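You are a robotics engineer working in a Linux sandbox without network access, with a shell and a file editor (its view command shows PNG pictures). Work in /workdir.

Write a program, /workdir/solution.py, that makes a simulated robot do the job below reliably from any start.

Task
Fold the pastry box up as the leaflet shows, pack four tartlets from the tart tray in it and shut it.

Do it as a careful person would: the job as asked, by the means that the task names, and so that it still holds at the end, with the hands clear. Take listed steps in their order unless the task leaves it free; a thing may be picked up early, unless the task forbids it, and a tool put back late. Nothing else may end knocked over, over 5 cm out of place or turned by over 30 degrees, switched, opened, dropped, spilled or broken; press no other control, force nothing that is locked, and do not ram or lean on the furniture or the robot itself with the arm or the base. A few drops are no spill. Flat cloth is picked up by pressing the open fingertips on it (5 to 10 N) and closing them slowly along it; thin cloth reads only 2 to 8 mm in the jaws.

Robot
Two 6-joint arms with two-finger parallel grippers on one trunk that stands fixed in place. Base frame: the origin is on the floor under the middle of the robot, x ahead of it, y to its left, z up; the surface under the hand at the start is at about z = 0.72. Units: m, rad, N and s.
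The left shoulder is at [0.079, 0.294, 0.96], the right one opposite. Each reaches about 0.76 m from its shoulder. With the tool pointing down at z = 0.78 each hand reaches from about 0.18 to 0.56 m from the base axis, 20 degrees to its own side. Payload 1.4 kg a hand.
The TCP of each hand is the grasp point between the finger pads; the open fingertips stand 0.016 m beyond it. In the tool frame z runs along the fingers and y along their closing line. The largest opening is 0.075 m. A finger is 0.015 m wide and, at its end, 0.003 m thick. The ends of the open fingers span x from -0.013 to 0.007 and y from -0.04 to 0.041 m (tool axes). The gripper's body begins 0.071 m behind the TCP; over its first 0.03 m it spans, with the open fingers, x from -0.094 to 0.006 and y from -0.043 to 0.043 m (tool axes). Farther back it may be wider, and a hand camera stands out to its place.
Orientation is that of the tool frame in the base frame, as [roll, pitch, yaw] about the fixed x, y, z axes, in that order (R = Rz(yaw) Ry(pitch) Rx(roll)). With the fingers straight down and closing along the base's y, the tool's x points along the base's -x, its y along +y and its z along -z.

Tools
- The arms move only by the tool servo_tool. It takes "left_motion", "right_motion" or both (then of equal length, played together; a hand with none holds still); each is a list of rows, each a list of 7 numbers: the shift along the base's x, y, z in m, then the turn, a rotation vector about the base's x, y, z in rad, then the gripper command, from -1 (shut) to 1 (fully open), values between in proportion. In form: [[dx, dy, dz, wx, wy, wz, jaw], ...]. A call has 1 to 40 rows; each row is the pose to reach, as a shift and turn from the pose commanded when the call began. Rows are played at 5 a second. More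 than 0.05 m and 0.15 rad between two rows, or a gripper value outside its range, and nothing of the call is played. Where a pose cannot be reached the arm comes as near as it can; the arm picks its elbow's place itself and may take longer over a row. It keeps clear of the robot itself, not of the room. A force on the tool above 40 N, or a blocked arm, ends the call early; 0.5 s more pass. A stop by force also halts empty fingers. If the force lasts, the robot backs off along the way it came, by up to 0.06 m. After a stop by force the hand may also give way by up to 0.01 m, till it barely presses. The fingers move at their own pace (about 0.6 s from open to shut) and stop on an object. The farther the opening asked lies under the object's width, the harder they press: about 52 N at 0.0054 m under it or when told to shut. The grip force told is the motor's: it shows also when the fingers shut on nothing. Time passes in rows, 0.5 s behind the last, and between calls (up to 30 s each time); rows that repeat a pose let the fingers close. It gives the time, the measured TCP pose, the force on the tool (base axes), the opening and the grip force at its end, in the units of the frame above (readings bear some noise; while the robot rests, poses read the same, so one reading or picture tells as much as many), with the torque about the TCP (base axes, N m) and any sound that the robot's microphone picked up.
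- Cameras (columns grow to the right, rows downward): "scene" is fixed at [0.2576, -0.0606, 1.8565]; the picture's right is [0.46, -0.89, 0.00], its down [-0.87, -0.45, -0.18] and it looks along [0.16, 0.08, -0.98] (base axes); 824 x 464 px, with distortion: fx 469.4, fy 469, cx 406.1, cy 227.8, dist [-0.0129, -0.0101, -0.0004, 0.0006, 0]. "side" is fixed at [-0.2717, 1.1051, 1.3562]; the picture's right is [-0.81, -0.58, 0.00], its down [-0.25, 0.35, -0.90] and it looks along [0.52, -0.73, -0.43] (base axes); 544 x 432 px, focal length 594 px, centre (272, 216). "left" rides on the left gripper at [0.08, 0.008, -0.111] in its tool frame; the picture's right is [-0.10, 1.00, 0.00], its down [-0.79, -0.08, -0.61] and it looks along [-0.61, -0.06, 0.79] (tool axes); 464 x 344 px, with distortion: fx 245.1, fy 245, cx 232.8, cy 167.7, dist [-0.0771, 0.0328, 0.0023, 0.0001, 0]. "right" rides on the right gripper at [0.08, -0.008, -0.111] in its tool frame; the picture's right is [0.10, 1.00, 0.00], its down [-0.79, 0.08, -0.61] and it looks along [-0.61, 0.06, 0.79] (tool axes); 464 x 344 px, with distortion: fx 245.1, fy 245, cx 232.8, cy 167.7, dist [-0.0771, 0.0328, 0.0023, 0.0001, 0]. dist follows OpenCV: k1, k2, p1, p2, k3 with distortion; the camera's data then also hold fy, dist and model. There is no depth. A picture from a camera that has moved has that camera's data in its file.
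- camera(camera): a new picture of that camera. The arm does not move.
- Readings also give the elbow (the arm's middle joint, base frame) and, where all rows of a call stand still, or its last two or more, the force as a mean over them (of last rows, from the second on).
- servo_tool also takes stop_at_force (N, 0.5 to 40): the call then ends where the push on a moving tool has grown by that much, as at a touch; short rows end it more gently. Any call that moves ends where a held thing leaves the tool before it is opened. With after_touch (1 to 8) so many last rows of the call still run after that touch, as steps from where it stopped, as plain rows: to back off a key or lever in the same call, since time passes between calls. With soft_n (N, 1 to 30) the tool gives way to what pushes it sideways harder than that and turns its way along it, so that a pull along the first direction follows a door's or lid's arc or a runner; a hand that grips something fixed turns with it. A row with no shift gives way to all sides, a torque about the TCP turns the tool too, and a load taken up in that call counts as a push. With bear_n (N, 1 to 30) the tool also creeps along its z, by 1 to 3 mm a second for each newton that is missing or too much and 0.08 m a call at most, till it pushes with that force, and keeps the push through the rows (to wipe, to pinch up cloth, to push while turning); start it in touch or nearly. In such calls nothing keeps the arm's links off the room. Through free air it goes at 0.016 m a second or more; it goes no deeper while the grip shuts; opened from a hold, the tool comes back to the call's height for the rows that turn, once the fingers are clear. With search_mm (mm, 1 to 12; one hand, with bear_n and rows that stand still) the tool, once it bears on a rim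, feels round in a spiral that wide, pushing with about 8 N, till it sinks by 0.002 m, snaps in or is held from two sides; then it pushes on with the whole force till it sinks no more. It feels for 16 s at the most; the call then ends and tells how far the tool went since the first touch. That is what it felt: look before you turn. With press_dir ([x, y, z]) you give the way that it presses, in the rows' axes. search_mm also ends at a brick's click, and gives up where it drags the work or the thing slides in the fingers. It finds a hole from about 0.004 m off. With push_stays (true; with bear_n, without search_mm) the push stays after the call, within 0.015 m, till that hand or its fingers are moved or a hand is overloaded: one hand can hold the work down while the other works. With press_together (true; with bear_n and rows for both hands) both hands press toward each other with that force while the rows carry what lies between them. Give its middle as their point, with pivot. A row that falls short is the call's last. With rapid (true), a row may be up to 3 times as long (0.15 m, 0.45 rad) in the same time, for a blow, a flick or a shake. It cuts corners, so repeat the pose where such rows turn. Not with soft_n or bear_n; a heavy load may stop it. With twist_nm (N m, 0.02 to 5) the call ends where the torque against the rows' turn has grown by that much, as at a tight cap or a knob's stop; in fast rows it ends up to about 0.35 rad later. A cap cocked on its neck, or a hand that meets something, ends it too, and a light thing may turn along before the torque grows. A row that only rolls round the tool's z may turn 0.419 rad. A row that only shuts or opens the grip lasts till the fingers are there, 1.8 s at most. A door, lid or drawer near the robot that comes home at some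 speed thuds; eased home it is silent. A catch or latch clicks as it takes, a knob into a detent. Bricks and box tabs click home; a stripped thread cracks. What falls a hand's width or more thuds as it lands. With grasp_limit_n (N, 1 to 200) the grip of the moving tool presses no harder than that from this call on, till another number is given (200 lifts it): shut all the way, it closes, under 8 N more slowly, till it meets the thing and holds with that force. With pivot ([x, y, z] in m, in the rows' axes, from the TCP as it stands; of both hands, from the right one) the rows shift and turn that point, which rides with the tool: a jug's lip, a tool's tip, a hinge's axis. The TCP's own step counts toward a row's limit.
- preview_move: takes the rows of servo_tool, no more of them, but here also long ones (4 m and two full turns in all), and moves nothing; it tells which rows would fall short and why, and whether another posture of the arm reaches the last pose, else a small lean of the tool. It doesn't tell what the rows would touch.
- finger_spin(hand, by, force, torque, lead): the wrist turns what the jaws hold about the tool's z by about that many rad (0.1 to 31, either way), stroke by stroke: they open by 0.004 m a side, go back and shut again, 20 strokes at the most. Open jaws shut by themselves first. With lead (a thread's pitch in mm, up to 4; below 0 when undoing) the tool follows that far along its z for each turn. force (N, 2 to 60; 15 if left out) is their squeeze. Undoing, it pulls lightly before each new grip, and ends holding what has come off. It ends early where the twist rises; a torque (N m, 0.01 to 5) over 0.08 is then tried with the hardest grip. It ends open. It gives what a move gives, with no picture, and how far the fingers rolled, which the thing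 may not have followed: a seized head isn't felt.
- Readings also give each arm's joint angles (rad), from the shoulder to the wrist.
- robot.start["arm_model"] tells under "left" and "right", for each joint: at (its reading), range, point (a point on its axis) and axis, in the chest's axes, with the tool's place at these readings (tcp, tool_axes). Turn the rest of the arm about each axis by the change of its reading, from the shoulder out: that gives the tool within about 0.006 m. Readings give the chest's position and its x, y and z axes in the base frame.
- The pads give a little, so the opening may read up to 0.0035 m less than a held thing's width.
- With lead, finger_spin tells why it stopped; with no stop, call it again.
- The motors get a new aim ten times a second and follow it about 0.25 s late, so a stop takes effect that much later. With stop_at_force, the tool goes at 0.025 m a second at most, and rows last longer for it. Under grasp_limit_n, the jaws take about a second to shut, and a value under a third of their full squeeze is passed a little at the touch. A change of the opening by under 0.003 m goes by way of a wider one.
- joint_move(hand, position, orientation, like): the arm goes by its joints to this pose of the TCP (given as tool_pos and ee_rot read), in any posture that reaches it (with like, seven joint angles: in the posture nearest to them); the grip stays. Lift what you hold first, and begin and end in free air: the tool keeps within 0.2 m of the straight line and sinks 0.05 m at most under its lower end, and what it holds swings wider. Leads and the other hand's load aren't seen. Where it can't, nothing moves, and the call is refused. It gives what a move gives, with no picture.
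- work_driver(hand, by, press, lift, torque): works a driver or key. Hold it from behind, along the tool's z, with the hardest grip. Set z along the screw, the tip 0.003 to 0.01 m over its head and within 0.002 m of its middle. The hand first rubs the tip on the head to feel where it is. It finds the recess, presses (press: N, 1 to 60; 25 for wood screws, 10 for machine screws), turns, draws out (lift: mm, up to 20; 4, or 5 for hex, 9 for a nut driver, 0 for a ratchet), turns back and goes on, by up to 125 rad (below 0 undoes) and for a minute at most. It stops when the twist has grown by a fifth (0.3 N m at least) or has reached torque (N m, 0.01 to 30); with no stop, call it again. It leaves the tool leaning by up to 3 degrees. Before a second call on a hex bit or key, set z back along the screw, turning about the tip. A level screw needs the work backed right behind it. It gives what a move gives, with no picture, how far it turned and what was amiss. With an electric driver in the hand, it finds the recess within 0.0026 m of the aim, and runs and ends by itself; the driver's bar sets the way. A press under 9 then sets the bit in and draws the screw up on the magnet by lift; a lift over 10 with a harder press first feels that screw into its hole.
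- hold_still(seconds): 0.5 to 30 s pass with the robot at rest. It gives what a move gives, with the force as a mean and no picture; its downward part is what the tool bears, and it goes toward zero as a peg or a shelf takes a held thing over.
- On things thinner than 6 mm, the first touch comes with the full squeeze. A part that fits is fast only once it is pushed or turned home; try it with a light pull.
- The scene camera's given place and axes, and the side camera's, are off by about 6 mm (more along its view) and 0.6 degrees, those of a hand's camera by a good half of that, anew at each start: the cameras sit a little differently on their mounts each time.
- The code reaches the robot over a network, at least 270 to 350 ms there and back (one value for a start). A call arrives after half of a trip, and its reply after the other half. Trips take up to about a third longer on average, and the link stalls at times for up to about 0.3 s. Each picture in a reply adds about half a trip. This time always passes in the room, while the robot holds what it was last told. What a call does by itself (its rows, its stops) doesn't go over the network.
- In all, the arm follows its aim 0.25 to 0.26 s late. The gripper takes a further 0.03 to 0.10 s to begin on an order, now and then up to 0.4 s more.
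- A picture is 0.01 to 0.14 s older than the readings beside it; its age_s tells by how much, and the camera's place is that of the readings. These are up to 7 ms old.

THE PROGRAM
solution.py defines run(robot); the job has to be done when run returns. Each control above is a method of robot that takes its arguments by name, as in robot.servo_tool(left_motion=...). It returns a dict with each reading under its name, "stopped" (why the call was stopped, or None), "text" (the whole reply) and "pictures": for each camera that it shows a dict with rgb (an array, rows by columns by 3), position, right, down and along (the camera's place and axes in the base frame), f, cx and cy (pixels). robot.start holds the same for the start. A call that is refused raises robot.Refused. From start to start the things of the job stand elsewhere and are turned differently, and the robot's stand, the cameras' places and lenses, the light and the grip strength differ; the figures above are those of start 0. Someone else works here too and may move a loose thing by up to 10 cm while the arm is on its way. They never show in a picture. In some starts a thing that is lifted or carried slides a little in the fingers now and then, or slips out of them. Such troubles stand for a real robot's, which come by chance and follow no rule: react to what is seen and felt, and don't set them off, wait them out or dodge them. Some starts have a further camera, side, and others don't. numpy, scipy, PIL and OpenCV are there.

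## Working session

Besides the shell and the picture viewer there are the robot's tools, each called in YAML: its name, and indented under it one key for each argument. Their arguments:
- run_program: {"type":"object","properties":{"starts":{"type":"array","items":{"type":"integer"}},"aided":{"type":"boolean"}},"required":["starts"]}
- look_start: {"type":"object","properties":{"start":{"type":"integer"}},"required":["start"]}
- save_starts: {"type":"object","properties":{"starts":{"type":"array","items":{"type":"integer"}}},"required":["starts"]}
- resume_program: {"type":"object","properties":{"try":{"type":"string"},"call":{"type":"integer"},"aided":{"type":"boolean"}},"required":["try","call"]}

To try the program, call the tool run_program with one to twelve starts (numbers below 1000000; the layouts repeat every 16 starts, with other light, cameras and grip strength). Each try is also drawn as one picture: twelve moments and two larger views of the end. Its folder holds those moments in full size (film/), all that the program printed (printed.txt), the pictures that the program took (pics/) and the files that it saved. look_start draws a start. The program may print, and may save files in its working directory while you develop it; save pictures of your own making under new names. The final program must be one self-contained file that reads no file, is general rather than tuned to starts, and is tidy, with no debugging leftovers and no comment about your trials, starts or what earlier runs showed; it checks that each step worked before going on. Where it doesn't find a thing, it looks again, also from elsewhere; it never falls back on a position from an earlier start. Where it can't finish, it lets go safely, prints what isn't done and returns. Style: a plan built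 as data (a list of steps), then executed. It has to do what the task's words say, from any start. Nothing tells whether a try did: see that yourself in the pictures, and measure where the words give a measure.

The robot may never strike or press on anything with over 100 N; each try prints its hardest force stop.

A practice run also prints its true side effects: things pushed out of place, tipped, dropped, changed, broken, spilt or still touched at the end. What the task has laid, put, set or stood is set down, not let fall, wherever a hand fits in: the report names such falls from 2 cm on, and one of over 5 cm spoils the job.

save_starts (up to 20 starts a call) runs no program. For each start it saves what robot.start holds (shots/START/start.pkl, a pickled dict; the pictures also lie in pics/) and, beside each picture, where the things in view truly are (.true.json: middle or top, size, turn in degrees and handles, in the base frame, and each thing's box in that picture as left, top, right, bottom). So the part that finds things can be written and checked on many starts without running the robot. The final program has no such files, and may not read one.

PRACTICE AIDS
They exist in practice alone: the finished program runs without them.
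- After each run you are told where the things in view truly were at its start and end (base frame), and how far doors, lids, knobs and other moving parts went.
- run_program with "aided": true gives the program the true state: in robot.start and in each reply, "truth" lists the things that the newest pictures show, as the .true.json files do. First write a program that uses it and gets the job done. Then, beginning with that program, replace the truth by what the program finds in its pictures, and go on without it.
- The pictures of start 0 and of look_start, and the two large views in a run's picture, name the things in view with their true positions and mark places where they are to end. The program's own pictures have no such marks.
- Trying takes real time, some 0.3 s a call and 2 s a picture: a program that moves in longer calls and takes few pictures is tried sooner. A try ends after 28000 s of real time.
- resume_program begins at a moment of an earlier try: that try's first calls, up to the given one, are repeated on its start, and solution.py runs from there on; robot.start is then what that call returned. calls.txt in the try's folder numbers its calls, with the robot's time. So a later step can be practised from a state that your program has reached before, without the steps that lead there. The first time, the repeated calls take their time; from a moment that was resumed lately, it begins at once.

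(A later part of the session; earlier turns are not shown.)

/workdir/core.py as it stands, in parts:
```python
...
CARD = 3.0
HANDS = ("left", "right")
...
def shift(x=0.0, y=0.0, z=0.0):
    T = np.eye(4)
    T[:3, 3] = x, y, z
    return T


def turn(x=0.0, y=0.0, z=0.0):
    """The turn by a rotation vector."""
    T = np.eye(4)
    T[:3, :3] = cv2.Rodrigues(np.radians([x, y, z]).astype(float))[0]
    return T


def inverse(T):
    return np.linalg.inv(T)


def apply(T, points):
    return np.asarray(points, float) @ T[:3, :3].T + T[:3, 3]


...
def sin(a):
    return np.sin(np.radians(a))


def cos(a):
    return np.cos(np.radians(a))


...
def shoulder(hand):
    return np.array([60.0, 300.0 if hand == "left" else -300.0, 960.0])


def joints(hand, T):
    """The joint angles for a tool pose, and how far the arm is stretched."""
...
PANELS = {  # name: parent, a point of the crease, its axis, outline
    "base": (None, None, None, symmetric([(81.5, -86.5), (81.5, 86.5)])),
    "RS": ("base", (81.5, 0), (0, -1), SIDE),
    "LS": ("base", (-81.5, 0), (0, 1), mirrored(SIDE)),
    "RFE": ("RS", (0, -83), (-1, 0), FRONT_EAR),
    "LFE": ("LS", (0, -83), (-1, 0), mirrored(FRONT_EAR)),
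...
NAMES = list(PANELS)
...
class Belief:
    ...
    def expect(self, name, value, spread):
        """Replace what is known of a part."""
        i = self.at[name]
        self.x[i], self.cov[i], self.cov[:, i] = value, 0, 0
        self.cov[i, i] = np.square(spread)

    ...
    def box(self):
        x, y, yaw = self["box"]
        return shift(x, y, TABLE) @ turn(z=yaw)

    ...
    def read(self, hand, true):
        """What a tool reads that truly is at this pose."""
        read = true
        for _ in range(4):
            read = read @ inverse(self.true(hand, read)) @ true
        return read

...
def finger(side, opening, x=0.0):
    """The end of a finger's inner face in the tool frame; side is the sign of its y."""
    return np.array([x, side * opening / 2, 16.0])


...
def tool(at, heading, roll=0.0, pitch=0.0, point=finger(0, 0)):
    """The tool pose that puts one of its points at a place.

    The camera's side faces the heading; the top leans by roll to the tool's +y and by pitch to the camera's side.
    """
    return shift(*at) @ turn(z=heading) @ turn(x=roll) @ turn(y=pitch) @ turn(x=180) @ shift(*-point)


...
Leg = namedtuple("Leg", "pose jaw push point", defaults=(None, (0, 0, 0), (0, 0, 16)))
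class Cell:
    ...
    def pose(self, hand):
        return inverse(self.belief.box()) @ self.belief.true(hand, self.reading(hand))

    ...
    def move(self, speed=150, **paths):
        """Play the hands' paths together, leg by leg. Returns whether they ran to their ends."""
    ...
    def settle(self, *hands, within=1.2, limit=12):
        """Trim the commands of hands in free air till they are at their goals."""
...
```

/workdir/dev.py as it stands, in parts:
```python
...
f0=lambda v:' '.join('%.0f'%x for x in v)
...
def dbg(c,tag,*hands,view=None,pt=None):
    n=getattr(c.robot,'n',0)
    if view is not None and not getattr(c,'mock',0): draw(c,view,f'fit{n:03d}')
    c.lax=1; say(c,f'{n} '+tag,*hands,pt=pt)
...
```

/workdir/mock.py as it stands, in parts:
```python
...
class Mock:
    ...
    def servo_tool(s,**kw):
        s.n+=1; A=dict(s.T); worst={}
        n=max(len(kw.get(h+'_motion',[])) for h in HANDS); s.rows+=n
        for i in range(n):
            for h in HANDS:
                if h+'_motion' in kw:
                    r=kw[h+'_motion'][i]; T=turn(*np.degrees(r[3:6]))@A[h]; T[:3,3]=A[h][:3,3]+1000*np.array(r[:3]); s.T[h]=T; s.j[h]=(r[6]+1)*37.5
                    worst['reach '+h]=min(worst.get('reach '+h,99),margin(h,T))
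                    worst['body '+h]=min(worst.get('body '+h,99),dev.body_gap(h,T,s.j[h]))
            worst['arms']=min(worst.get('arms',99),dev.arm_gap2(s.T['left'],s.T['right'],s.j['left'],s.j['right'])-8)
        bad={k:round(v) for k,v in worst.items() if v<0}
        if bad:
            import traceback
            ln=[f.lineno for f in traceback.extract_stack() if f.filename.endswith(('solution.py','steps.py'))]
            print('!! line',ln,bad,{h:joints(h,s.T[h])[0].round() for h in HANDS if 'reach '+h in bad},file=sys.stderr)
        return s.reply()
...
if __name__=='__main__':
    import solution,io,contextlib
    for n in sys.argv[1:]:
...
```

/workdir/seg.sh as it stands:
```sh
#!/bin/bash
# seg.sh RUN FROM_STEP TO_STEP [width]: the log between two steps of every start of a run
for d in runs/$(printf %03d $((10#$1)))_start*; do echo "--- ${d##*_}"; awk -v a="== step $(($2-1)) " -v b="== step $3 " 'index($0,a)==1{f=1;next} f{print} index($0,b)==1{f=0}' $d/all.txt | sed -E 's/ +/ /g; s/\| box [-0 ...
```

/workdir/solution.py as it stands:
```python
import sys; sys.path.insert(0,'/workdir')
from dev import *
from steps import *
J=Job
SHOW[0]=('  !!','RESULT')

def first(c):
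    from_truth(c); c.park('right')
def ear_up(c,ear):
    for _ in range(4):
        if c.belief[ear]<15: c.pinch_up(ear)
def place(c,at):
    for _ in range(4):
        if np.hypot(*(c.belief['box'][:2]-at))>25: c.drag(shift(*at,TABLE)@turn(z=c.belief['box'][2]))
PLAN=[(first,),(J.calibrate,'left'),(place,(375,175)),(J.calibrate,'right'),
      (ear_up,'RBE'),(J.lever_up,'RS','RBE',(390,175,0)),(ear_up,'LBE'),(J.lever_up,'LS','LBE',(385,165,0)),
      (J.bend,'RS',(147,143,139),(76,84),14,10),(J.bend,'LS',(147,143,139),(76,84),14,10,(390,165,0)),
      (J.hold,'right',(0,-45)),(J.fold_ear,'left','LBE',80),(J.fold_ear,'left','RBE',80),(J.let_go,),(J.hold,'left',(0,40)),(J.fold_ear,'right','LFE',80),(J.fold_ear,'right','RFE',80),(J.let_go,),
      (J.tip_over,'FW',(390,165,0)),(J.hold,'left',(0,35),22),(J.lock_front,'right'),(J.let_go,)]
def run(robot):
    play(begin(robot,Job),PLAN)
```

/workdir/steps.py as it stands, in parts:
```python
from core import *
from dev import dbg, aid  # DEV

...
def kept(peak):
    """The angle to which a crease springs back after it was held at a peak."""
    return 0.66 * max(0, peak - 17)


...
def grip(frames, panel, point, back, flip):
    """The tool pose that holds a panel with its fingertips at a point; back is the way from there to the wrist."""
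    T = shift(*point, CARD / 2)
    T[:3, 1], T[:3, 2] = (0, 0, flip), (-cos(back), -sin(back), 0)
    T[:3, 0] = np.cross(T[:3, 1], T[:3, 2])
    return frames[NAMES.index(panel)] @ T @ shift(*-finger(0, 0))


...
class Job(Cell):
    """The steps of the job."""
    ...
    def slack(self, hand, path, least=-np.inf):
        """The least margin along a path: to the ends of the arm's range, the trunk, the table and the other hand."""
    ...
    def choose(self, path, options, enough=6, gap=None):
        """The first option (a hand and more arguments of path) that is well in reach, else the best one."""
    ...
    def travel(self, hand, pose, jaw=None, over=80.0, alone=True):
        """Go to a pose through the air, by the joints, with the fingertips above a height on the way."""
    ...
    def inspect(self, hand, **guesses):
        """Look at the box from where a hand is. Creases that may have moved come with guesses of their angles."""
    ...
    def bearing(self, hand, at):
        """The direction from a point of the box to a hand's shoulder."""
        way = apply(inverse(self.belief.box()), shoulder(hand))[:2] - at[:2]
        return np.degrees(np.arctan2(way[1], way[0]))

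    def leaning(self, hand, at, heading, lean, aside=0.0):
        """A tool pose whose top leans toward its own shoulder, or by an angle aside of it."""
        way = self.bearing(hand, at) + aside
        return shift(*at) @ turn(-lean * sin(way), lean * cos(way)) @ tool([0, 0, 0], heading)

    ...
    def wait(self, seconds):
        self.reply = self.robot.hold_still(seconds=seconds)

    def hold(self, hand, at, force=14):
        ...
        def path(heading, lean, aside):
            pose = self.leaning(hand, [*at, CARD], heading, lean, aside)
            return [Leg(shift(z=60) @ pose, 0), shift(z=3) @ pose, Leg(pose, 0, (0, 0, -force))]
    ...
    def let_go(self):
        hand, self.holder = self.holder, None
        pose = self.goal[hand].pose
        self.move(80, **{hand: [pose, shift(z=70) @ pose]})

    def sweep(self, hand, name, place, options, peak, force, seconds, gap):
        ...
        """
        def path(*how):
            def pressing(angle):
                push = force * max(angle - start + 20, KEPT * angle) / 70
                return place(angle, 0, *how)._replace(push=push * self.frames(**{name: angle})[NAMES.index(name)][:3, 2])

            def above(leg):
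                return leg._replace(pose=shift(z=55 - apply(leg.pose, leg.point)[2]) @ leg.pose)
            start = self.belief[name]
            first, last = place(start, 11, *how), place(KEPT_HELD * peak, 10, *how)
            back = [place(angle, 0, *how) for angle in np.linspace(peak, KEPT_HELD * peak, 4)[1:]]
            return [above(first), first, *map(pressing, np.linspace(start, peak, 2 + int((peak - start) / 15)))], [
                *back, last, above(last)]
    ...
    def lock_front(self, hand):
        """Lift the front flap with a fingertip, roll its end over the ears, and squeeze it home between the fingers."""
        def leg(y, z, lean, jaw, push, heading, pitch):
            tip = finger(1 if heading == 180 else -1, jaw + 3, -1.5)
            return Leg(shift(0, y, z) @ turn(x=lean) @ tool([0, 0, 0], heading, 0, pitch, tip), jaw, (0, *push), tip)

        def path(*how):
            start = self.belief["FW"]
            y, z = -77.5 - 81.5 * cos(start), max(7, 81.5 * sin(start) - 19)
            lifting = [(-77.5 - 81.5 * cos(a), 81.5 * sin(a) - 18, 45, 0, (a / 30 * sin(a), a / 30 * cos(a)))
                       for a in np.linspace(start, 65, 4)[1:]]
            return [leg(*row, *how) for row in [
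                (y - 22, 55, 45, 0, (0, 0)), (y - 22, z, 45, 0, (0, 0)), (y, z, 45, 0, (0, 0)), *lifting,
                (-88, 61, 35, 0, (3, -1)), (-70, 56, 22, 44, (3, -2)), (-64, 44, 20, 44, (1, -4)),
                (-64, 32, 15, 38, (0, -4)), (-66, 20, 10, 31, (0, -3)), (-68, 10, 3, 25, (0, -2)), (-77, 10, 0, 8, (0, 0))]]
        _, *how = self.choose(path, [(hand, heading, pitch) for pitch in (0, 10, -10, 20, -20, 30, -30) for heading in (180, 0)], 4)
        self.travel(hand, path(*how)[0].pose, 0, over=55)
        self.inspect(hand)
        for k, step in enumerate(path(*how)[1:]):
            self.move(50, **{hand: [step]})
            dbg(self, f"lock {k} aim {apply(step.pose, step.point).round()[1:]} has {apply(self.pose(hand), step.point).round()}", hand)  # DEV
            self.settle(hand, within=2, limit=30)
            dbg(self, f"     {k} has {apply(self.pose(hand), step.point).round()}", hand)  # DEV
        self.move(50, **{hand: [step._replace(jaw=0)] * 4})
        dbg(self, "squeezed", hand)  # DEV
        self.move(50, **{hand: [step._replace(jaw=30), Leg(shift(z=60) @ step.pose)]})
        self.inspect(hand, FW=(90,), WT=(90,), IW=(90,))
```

run_program:
  starts: [7,4]
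  aided: true

```text
start 7: the program ran to its end; ended at 516 s after 223 calls; force stops 0; side effects: tart box inner is still touched; picture: runs/066_start7/film.png
truly, at the start (base frame, m): pastry box middle [0.352, -0.018, 0.721], turned -15.0 degrees; tartlet middle [0.374, -0.299, 0.733], turned 121.0 degrees; pastry box inside top [0.352, -0.016, 0.723], turned -15.0 degrees; tartlet middle [0.521, -0.337, 0.733], turned 75.0 degrees; tartlet middle [0.299, -0.287, 0.733], turned 144.0 degrees; tartlet middle [0.446, -0.326, 0.733], turned 98.0 degrees; pastry box left side middle [0.255, 0.008, 0.721], turned to 0.0 degrees (shut 90.0, open 0.0); pastry box left front ear middle [0.227, -0.094, 0.721], turned to 0.0 degrees (shut 90.0, open 0.0); tart tray middle [0.41, -0.312, 0.724], turned 75.0 degrees; pastry box front wall middle [0.324, -0.12, 0.721], turned to -0.0 degrees (shut 90.0, open 0.0); hopper lid middle [0.36, -0.507, 0.736], turned -90.0 degrees; pastry box wall top middle [0.318, -0.141, 0.721], turned to 0.0 degrees (shut 90.0, open 0.0); pastry box inner wall middle [0.313, -0.161, 0.721], turned to 0.0 degrees (shut 90.0, open 0.0); pastry box left back ear middle [0.283, 0.109, 0.721], turned to 0.0 degrees (shut 90.0, open 0.0); pastry box back wall middle [0.379, 0.084, 0.721], turned to -0.0 degrees (shut 90.0, open 0.0); pastry box right side middle [0.448, -0.044, 0.721], turned to 0.0 degrees (shut 90.0, open 0.0)
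truly, at the end (base frame, m): pastry box middle [0.396, 0.165, 0.721], turned 0.0 degrees; tartlet middle [0.374, -0.299, 0.733], turned 121.0 degrees; pastry box inside top [0.396, 0.167, 0.723], turned 0.0 degrees; tartlet middle [0.521, -0.337, 0.733], turned 75.0 degrees; tartlet middle [0.299, -0.287, 0.733], turned 144.0 degrees; tartlet middle [0.446, -0.326, 0.733], turned 98.0 degrees; pastry box inner wall middle [0.396, 0.08, 0.777], turned to 2.6 degrees (shut 90.0, open 0.0); pastry box wall top middle [0.396, 0.067, 0.759], turned to 52.9 degrees (shut 90.0, open 0.0); pastry box front wall middle [0.396, 0.072, 0.739], turned to 69.8 degrees (shut 90.0, open 0.0); pastry box left front ear middle [0.334, 0.08, 0.743], turned to 84.9 degrees (shut 90.0, open 0.0); pastry box right front ear middle [0.457, 0.08, 0.742], turned to 85.7 degrees (shut 90.0, open 0.0); pastry box left back ear middle [0.333, 0.251, 0.743], turned to 82.8 degrees (shut 90.0, open 0.0); pastry box right back ear middle [0.459, 0.251, 0.742], turned to 81.0 degrees (shut 90.0, open 0.0); pastry box back wall middle [0.396, 0.27, 0.722], turned to 0.1 degrees (shut 90.0, open 0.0); pastry box left side middle [0.312, 0.165, 0.74], turned to 81.4 degrees (shut 90.0, open 0.0); pastry box right side middle [0.48, 0.165, 0.74], turned to 83.5 degrees (shut 90.0, open 0.0)
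truly, parts that move: pastry box left side turns from 90 (shut) to 0 (open) degrees: 0 at the start, -0.1 to 137.4 on the way, 81.4 at the end; pastry box left front ear turns from 90 (shut) to 0 (open) degrees: 0 at the start, -4.2 to 155.6 on the way, 84.9 at the end; pastry box front wall turns from 90 (shut) to 0 (open) degrees: -0 at the start, -0 to 98.4 on the way, 69.8 at the end; pastry box wall top turns from 90 (shut) to 0 (open) degrees: 0 at the start, 0 to 75.8 on the way, 52.9 at the end; pastry box inner wall turns from 90 (shut) to 0 (open) degrees: 0 at the start, 0 to 11.5 on the way, 2.6 at the end; pastry box left back ear turns from 90 (shut) to 0 (open) degrees: 0 at the start, -4.4 to 156.4 on the way, 82.8 at the end; pastry box back wall turns from 90 (shut) to 0 (open) degrees: -0 at the start, -1.4 to 0.4 on the way, 0.1 at the end; pastry box right side turns from 90 (shut) to 0 (open) degrees: 0 at the start, -0.2 to 145.7 on the way, 83.5 at the end

start 4: the program ran to its end; ended at 502 s after 219 calls; force stops 0; side effects: tart box inner is still touched; picture: runs/066_start4/film.png
truly, at the start (base frame, m): pastry box middle [0.38, 0.09, 0.721], turned 29.0 degrees; tartlet middle [0.57, -0.16, 0.733], turned 99.0 degrees; pastry box inside top [0.379, 0.092, 0.723], turned 29.0 degrees; tartlet middle [0.496, -0.181, 0.733], turned 122.0 degrees; tartlet middle [0.42, -0.185, 0.733], turned 145.0 degrees; tartlet middle [0.346, -0.205, 0.733], turned 168.0 degrees; pastry box left side middle [0.293, 0.041, 0.721], turned to 0.0 degrees (shut 90.0, open 0.0); pastry box left back ear middle [0.242, 0.133, 0.721], turned to 0.0 degrees (shut 90.0, open 0.0); pastry box back wall middle [0.328, 0.182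, 0.721], turned to -0.0 degrees (shut 90.0, open 0.0); pastry box front wall middle [0.431, -0.001, 0.721], turned to -0.0 degrees (shut 90.0, open 0.0); pastry box left front ear middle [0.345, -0.051, 0.721], turned to 0.0 degrees (shut 90.0, open 0.0); pastry box right side middle [0.467, 0.139, 0.721], turned to 0.0 degrees (shut 90.0, open 0.0); pastry box wall top middle [0.442, -0.02, 0.721], turned to 0.0 degrees (shut 90.0, open 0.0); pastry box inner wall middle [0.453, -0.039, 0.721], turned to 0.0 degrees (shut 90.0, open 0.0); pastry box right back ear middle [0.416, 0.23, 0.721], turned to 0.0 degrees (shut 90.0, open 0.0); pastry box right front ear middle [0.519, 0.047, 0.721], turned to 0.0 degrees (shut 90.0, open 0.0)
truly, at the end (base frame, m): pastry box middle [0.398, 0.154, 0.721], turned -2.0 degrees; tartlet middle [0.57, -0.16, 0.733], turned 99.0 degrees; pastry box inside top [0.398, 0.156, 0.723], turned -2.0 degrees; tartlet middle [0.496, -0.181, 0.733], turned 122.0 degrees; tartlet middle [0.42, -0.185, 0.733], turned 145.0 degrees; tartlet middle [0.346, -0.205, 0.733], turned 168.0 degrees; pastry box inner wall middle [0.396, 0.072, 0.762], turned to 13.7 degrees (shut 90.0, open 0.0); pastry box wall top middle [0.395, 0.051, 0.755], turned to 90.5 degrees (shut 90.0, open 0.0); pastry box front wall middle [0.395, 0.058, 0.737], turned to 58.4 degrees (shut 90.0, open 0.0); pastry box left front ear middle [0.335, 0.07, 0.742], turned to 83.9 degrees (shut 90.0, open 0.0); pastry box right front ear middle [0.455, 0.068, 0.741], turned to 85.1 degrees (shut 90.0, open 0.0); pastry box right back ear middle [0.462, 0.238, 0.741], turned to 82.9 degrees (shut 90.0, open 0.0); pastry box left back ear middle [0.338, 0.243, 0.742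], turned to 80.0 degrees (shut 90.0, open 0.0); pastry box back wall middle [0.401, 0.26, 0.722], turned to 0.2 degrees (shut 90.0, open 0.0); pastry box right side middle [0.48, 0.152, 0.74], turned to 86.6 degrees (shut 90.0, open 0.0); pastry box left side middle [0.315, 0.157, 0.74], turned to 84.6 degrees (shut 90.0, open 0.0)
truly, parts that move: pastry box left side turns from 90 (shut) to 0 (open) degrees: 0 at the start, -0.1 to 139.2 on the way, 84.6 at the end; pastry box left back ear turns from 90 (shut) to 0 (open) degrees: 0 at the start, -8.2 to 155 on the way, 80 at the end; pastry box back wall turns from 90 (shut) to 0 (open) degrees: -0 at the start, -4 to 1.9 on the way, 0.2 at the end; pastry box front wall turns from 90 (shut) to 0 (open) degrees: -0 at the start, -0 to 95.8 on the way, 58.4 at the end; pastry box left front ear turns from 90 (shut) to 0 (open) degrees: 0 at the start, -6.8 to 156.5 on the way, 83.9 at the end; pastry box right side turns from 90 (shut) to 0 (open) degrees: 0 at the start, -0.3 to 145.3 on the way, 86.6 at the end; pastry box wall top turns from 90 (shut) to 0 (open) degrees: 0 at the start, -0.1 to 91.4 on the way, 90.5 at the end; pastry box inner wall turns from 90 (shut) to 0 (open) degrees: 0 at the start, -0.3 to 19.9 on the way, 13.7 at the end
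```

```bash
cd /workdir && PAT='has|squeezed|see|choose' ./seg.sh 66 20 20 175 | grep -v "lock [0-9]" | sed -E 's/\| r [-0-9. ]+F/F/; s/ (LBE|RBE)[0-9]+//g'; grep -c closed runs/066*/all.txt
```

```text
--- start4
choose right 180 10 slack 6
180 see 0.81 d0.3  RS80 LS79 RFE84 LFE82 FW29 
181 0 has [ -1. -172. 21.] F 0 -0 0 w0.0 g40  RS80 LS79 RFE84 LFE82 FW29 
183 1 has [ 1. -149. 20.] F -3 -0 1 w0.0 g39  RS80 LS79 RFE84 LFE82 FW29 
185 2 has [ -1. -137. 36.] F 1 0 -3 w0.0 g39  RS80 LS79 RFE84 LFE82 FW37 WT2 IW1 
186 3 has [ -1. -126. 47.] F -1 -2 -1 w0.0 g40  RS80 LS79 RFE84 LFE82 FW48 WT4 IW3 
188 4 has [ -0. -111. 55.] F 2 -1 -2 w0.0 g39  RS80 LS79 RFE84 LFE82 FW63 WT4 IW3 
189 5 has [ -0. -87. 62.] F -4 -3 0 w0.0 g39  RS80 LS79 RFE89 LFE89 FW88 WT4 IW3 
193 6 has [ 2. -65. 60.] F 1 0 5 w44.1  RS78 LS76 RFE129 LFE119 FW96 WT30 IW12 
197 7 has [ 3. -61. 47.] F 0 -0 9 w44.7 g2  RS78 LS76 RFE123 LFE118 FW95 WT57 IW13 
201 8 has [ 1. -60. 43.] F -2 -1 14 w38.7  RS80 LS79 RFE120 LFE120 FW94 WT63 IW16 
205 9 has [ 2. -61. 40.] F -2 -3 17 w30.9  RS82 LS82 RFE121 LFE122 FW94 WT66 IW18 
209 10 has [ 1. -62. 39.] F -1 -1 18 w25.3  RS84 LS83 RFE121 LFE122 FW93 WT68 IW20 
213 11 has [ 0. -72. 40.] F 1 0 17 w7.7  RS84 LS84 RFE120 LFE121 FW92 WT75 IW12 
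214 squeezed F -1 0 15 w0.1 g36  RS85 LS85 RFE115 LFE115 FW89 WT78 IW12 
216 see 0.96 d1.6  RS87 LS86 RFE85 LFE85 FW60 WT91 IW14 
--- start7
choose right 180 10 slack 6
185 see 0.82 d0.6  RS80 LS77 RFE84 LFE80 FW29 
186 0 has [ -1. -172. 21.] F -0 0 1 w0.0 g39  RS80 LS77 RFE84 LFE80 FW29 
187 1 has [ -2. -150. 21.] F -2 -1 2 w0.0 g39  RS80 LS77 RFE84 LFE80 FW29 
189 2 has [ -2. -139. 35.] F -1 -1 -1 w0.0 g40  RS80 LS77 RFE84 LFE80 FW36 WT2 IW1 
190 3 has [ -1. -127. 47.] F -0 -1 0 w0.0 g39  RS80 LS77 RFE84 LFE80 FW46 WT4 IW3 
192 4 has [ -1. -112. 56.] F 0 -1 -2 w0.0 g40  RS80 LS77 RFE84 LFE80 FW61 WT4 IW3 
193 5 has [ -1. -88. 61.] F -3 -3 0 w0.0 g39  RS80 LS77 RFE88 LFE88 FW85 WT4 IW3 
197 6 has [ 1. -65. 58.] F -5 -5 6 w44.0  RS77 LS73 RFE140 LFE127 FW98 WT22 IW11 
201 7 has [ 2. -60. 45.] F -1 0 7 w44.3 g2  RS75 LS72 RFE131 LFE126 FW98 WT55 IW11 
205 8 has [ 2. -61. 42.] F -1 -1 14 w37.8  RS76 LS76 RFE130 LFE130 FW97 WT62 IW11 
209 9 has [ 1. -61. 40.] F -0 -1 16 w31.1  RS78 LS78 RFE132 LFE133 FW97 WT66 IW11 
213 10 has [ 1. -62. 39.] F -1 -1 16 w25.0  RS79 LS79 RFE134 LFE134 FW96 WT68 IW11 
217 11 has [ 1. -64. 39.] F 1 3 16 w7.7  RS82 LS81 RFE133 LFE135 FW95 WT72 IW9 
218 squeezed F -0 2 14 w0.0 g40  RS83 LS82 RFE130 LFE132 FW93 WT75 IW9 
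220 see 0.98 d3.3  RS84 LS82 RFE85 LFE84 FW67 WT71 IW5 
runs/066_start4/all.txt:2
runs/066_start7/all.txt:2
```

```bash
cd /workdir && cp steps.py old/steps_v3.py && python3 - <<'EOF'
s=open('steps.py').read()
a=s.index("        def path(*how):\n            start = self.belief[\"FW\"]"); b=s.index("        _, *how = self.choose(path, [(hand, heading, pitch) for pitch in (0, 10, -10, 20, -20, 30, -30)")
s=s[:a]+'''        def path(*how):
            start = self.belief["FW"]
            y, z = -80.5 - 81.5 * cos(start), max(7, 81.5 * sin(start) - 12)
            lifting = [(-80.5 - 81.5 * cos(a), 81.5 * sin(a) - 11, 45, 0, (0, 0)) for a in np.linspace(start, 65, 3)[1:]]
            return [leg(*row, *how) for row in [
                (y - 22, 55, 45, 0, (0, 0)), (y - 22, z, 45, 0, (0, 0)), (y, z, 45, 0, (0, 0)), *lifting,
                (-89, 69, 35, 0, (0.5, 0)), (-69, 65, 28, 0, (1.5, -1)), (-57, 52, 22, 40, (1, -4)), (-65, 52, 20, 40, (0, -3)),
                (-62, 40, 20, 30, (0, -5)), (-63, 29, 12, 26, (-1, -5)), (-66, 19, 5, 22, (-1, -4)), (-69, 10, 0, 18, (0, -2)),
                (-76, 10, 0, 11, (0, 0))]]
'''+s[b:]
s=s.replace("self.move(50, **{hand: [step._replace(jaw=30), Leg(shift(z=60) @ step.pose)]})","self.move(50, **{hand: [step._replace(jaw=24), Leg(shift(z=70) @ step.pose)]})")
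s=s.replace('''            dbg(self, f"lock {k} aim {apply(step.pose, step.point).round()[1:]} has {apply(self.pose(hand), step.point).round()}", hand)  # DEV\n''','')
s=s.replace('''f"     {k} has {apply(self.pose(hand), step.point).round()}"''','''f"aim {f0(apply(step.pose, step.point)[1:])} has {f0(apply(self.pose(hand), step.point))}"''')
s=s.replace("from dev import dbg, aid","from dev import dbg, aid, f0")
# hold at any height
s=s.replace("pose = self.leaning(hand, [*at, CARD], heading, lean, aside)","pose = self.leaning(hand, [*at, CARD][:3], heading, lean, aside)")
s=s.replace("way = apply(inverse(self.belief.box()), shoulder(hand))[:2] - at[:2]","way = apply(inverse(self.belief.box()), shoulder(hand))[:2] - np.array(at[:2])")
s+='''
    def turn_flap(self, name, panel, grips, peaks, seconds, hands=HANDS):
        """Clamp a panel that stands free, and turn it round a crease to a peak."""
        start = self.belief[name]

        def held(angle, x, y, back, flip):
            return grip(self.frames(**{name: angle}), panel, (x, y), back, flip) @ shift(-2)

        def path(peak, *how):
            near = held(start, *how)
            return [(near @ shift(z=-50), 36), (near, 36), (near, 0), near] + [
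                held(angle, *how) for angle in np.linspace(start, peak, 7)[1:]]
        hand, peak, *how = self.choose(path, [(hand, peak, *how) for peak in peaks for how in grips for hand in hands], 3)
        self.travel(hand, path(peak, *how)[0][0], 36, over=apply(path(peak, *how)[0][0], finger(0, 0))[2] + 10)
        self.inspect(hand)
        start = self.belief[name]
        legs = path(peak, *how)
        self.move(60, **{hand: legs[:2]})
        self.settle(hand)
        self.move(60, **{hand: legs[2:4]})
        dbg(self, "clamped", hand)  # DEV
        self.move(80, **{hand: legs[4:]})
        dbg(self, "turned", hand)  # DEV
        self.settle(hand, within=2)
        self.wait(seconds)
        dbg(self, "held", hand)  # DEV
        rest = held(kept(peak), *how)
        self.move(100, **{hand: [held(angle, *how) for angle in np.linspace(peak, kept(peak), 4)[1:]]})
        self.move(100, **{hand: [(rest, 24), rest, rest @ shift(z=-55)]})
        self.inspect(hand, **{name: (kept(peak),)})

    def shut(self, hand):
        """Push the lid over and down with a fingertip."""
        def leg(wall, angle, gap, force, heading, pitch):
            frames = self.frames(BW=wall, LID=angle - wall)[NAMES.index("LID")]
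            lean = np.interp(angle, [50, 110, 180], [-65, -35, -5])
            return Leg(shift(*apply(frames, (0, 255, -2 - gap))) @ turn(x=lean) @ tool([0, 0, 0], heading, 0, pitch), 0, force * frames[:3, 2])

        def path(*how):
            wall, start = self.belief["BW"], self.belief["BW"] + self.belief["LID"]
            return [leg(wall, start, 45, 0, *how), leg(wall, start, 5, 0, *how)] + [
                leg(np.interp(angle, [start, 110, 165, 180], [wall, 80, 80, 90]), angle, 0, force, *how)
                for angle, force in [((start + 110) / 2, 0.5), (110, 1), (130, 1), (150, 1), (162, 1), (170, 2), (175, 3), (180, 5)]]
        _, *how = self.choose(path, [(hand, heading, pitch) for pitch in (0, 10, -10, 20, -20) for heading in (180, 0)], 4)
        self.travel(hand, path(*how)[0].pose, 0, over=230)
        for k, step in enumerate(path(*how)[1:]):
            self.move(70, **{hand: [step]})
            self.settle(hand, within=2, limit=15)
            dbg(self, f"aim {f0(apply(step.pose, step.point)[1:])} has {f0(apply(self.pose(hand), step.point))}", hand)  # DEV
            if k == 4 and self.holder:
                self.let_go()
        self.wait(5)
        dbg(self, "pressed", hand)  # DEV
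        self.move(70, **{hand: [step.pose, shift(z=90) @ step.pose]})
        self.inspect(hand, BW=(90,), LID=(90,))
'''
open('steps.py','w').write(s)
p=open('solution.py').read()
p=p.replace("(J.lock_front,'right'),(J.let_go,)]","""(J.lock_front,'right'),(J.let_go,),(locked,),
      (J.tip_over,'BW',(390,165,0)),(J.hold,'right',(0,-20),22),(J.turn_flap,'BW','TUCK',[(x,284,90+p,f) for p in (0,15,-15,30) for x in (0,-30,30) for f in (1,-1)],(92,86),6,['left']),
      *[(J.turn_flap,w,w,[(s*97,254,90-s*p,-s) for p in (22,30,15,40)],(147,143,139,130),10,['left']) for w,s in (('RW',1),('LW',-1))],(J.let_go,),
      (J.turn_flap,'TUCK','TUCK',[(x,299,90+p,f) for p in (0,15,-15,30,-30) for x in (0,-30,30) for f in (1,-1)],(147,140,130,120),10),
      (J.hold,'right',(0,-83,41),12),(J.shut,'left')]""")
p=p.replace("PLAN=[","def locked(c):\n    if c.belief['IW']<70: print('RESULT not locked'); raise SystemExit\nPLAN=[")
open('solution.py','w').write(p)
EOF
sed -i 's/^    import solution,io,contextlib/    import solution,io,contextlib; dev.SHOW[0]=None/' mock.py; python3 mock.py 6 2>&1 | tail -14
```

```text
choose right 160 10 slack 6
choose right -80 30 slack 6
choose right 64 LS -1 15 0 slack 2
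choose left 180 30 -73 slack 20
choose right 180 10 slack 5
choose left 72 LS -1 0 0 slack 4
choose right 180 30 37 slack 12
choose left 92 30 284 120 -1 slack 3
choose left 147 97 254 75 -1 slack -50
choose left 139 -97 254 105 1 slack -47
choose left 120 0 299 105 -1 slack 6
choose right 180 30 41 slack 28
choose left 180 20 slack 6
start 6 calls 193 rows 1519
```

```bash
cd /workdir && cat > t8.py <<'EOF'
import mock,steps,dev
from steps import *
j=Job(mock.Mock(6))
for n,v in dict(RS=88,LS=88,RFE=90,LFE=90,RBE=82,LBE=82,FW=90,WT=90,IW=90).items(): j.belief.expect(n,v,1)
A=np.arange(0,156,7)
for box in [(390,165,0),(390,80,0)]:
 j.belief.expect('box',box,1)
 for lam in (27,50,75):
  j.belief.expect('BW',lam,1)
  for w,s in (('RW',1),('LW',-1)):
    out=[]
    for hand in HANDS:
      for f in (-s,s):
        for p in (0,15,30,45,60,75,90):
            ok=[j.slack(hand,[grip(j.frames(**{w:a}),w,(s*95,250),90-s*p,f)])>1 for a in A]
            if sum(ok)>=11:
                r=A[ok]; out.append(f"{hand[0]}{'in' if f==-s else 'out'}{p}:{r[0]}-{r[-1]}"+('' if len(r)==(r[-1]-r[0])//7+1 else '*'))
    print(box[1],lam,w,' '.join(out))
EOF
python3 t8.py 2>&1 | tail -14
```

```text
165 27 RW lin90:77-147 lout30:84-154 lout45:77-154 lout60:77-154 lout75:77-154 lout90:77-154
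165 27 LW lin75:56-126 lout15:21-133 lout30:28-133 lout45:35-133 lout60:42-126 lout75:42-126 lout90:56-126
165 50 RW lout0:35-154 lout15:56-154 lout30:70-154 lout45:70-154 lout60:77-154 lout75:84-154 lout90:84-154
165 50 LW lin30:77-147 lin45:63-133 lin60:49-126 lout0:0-154 lout15:0-154 lout30:0-147 lout45:14-133 lout60:28-126
165 75 RW lin0:0-112 lout0:56-154 lout15:63-154 lout30:70-154 lout45:84-154
165 75 LW lin0:63-154 lin15:56-154 lin30:42-147 lin45:35-119 lout0:0-126 lout15:0-119 lout30:0-105 lout45:0-91 rout90:35-119
80 27 RW lin60:70-147 lin75:77-154 lin90:77-147 lout15:63-154 lout30:63-154 lout45:70-154 lout60:70-154 lout75:77-154 lout90:77-154
80 27 LW lin45:63-140 lin60:56-133 lin75:56-126 lin90:49-126 lout0:0-154 lout15:21-154 lout30:28-154 lout45:35-140 lout60:42-133 lout75:56-126
80 50 RW lin0:0-105 lout0:49-154 lout15:49-154 lout30:63-154 lout45:70-154 lout60:77-154 lout75:84-154
80 50 LW lin0:84-154 lin15:63-154 lin30:49-154 lin45:35-133 lin60:42-119 lin75:35-112 lout0:0-140 lout15:0-140 lout30:0-133 lout45:7-119 lout60:35-105 rout90:35-105
80 75 RW lin0:0-126 lout0:70-154 lout15:77-154 lout30:84-154 rout90:77-154
80 75 LW lin0:49-154 lin15:35-154 lin30:28-140 lin45:21-105 lout0:0-105 lout15:0-98 lout30:0-84 lout45:0-70 rout60:14-112 rout75:42-119 rout90:35-126
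```

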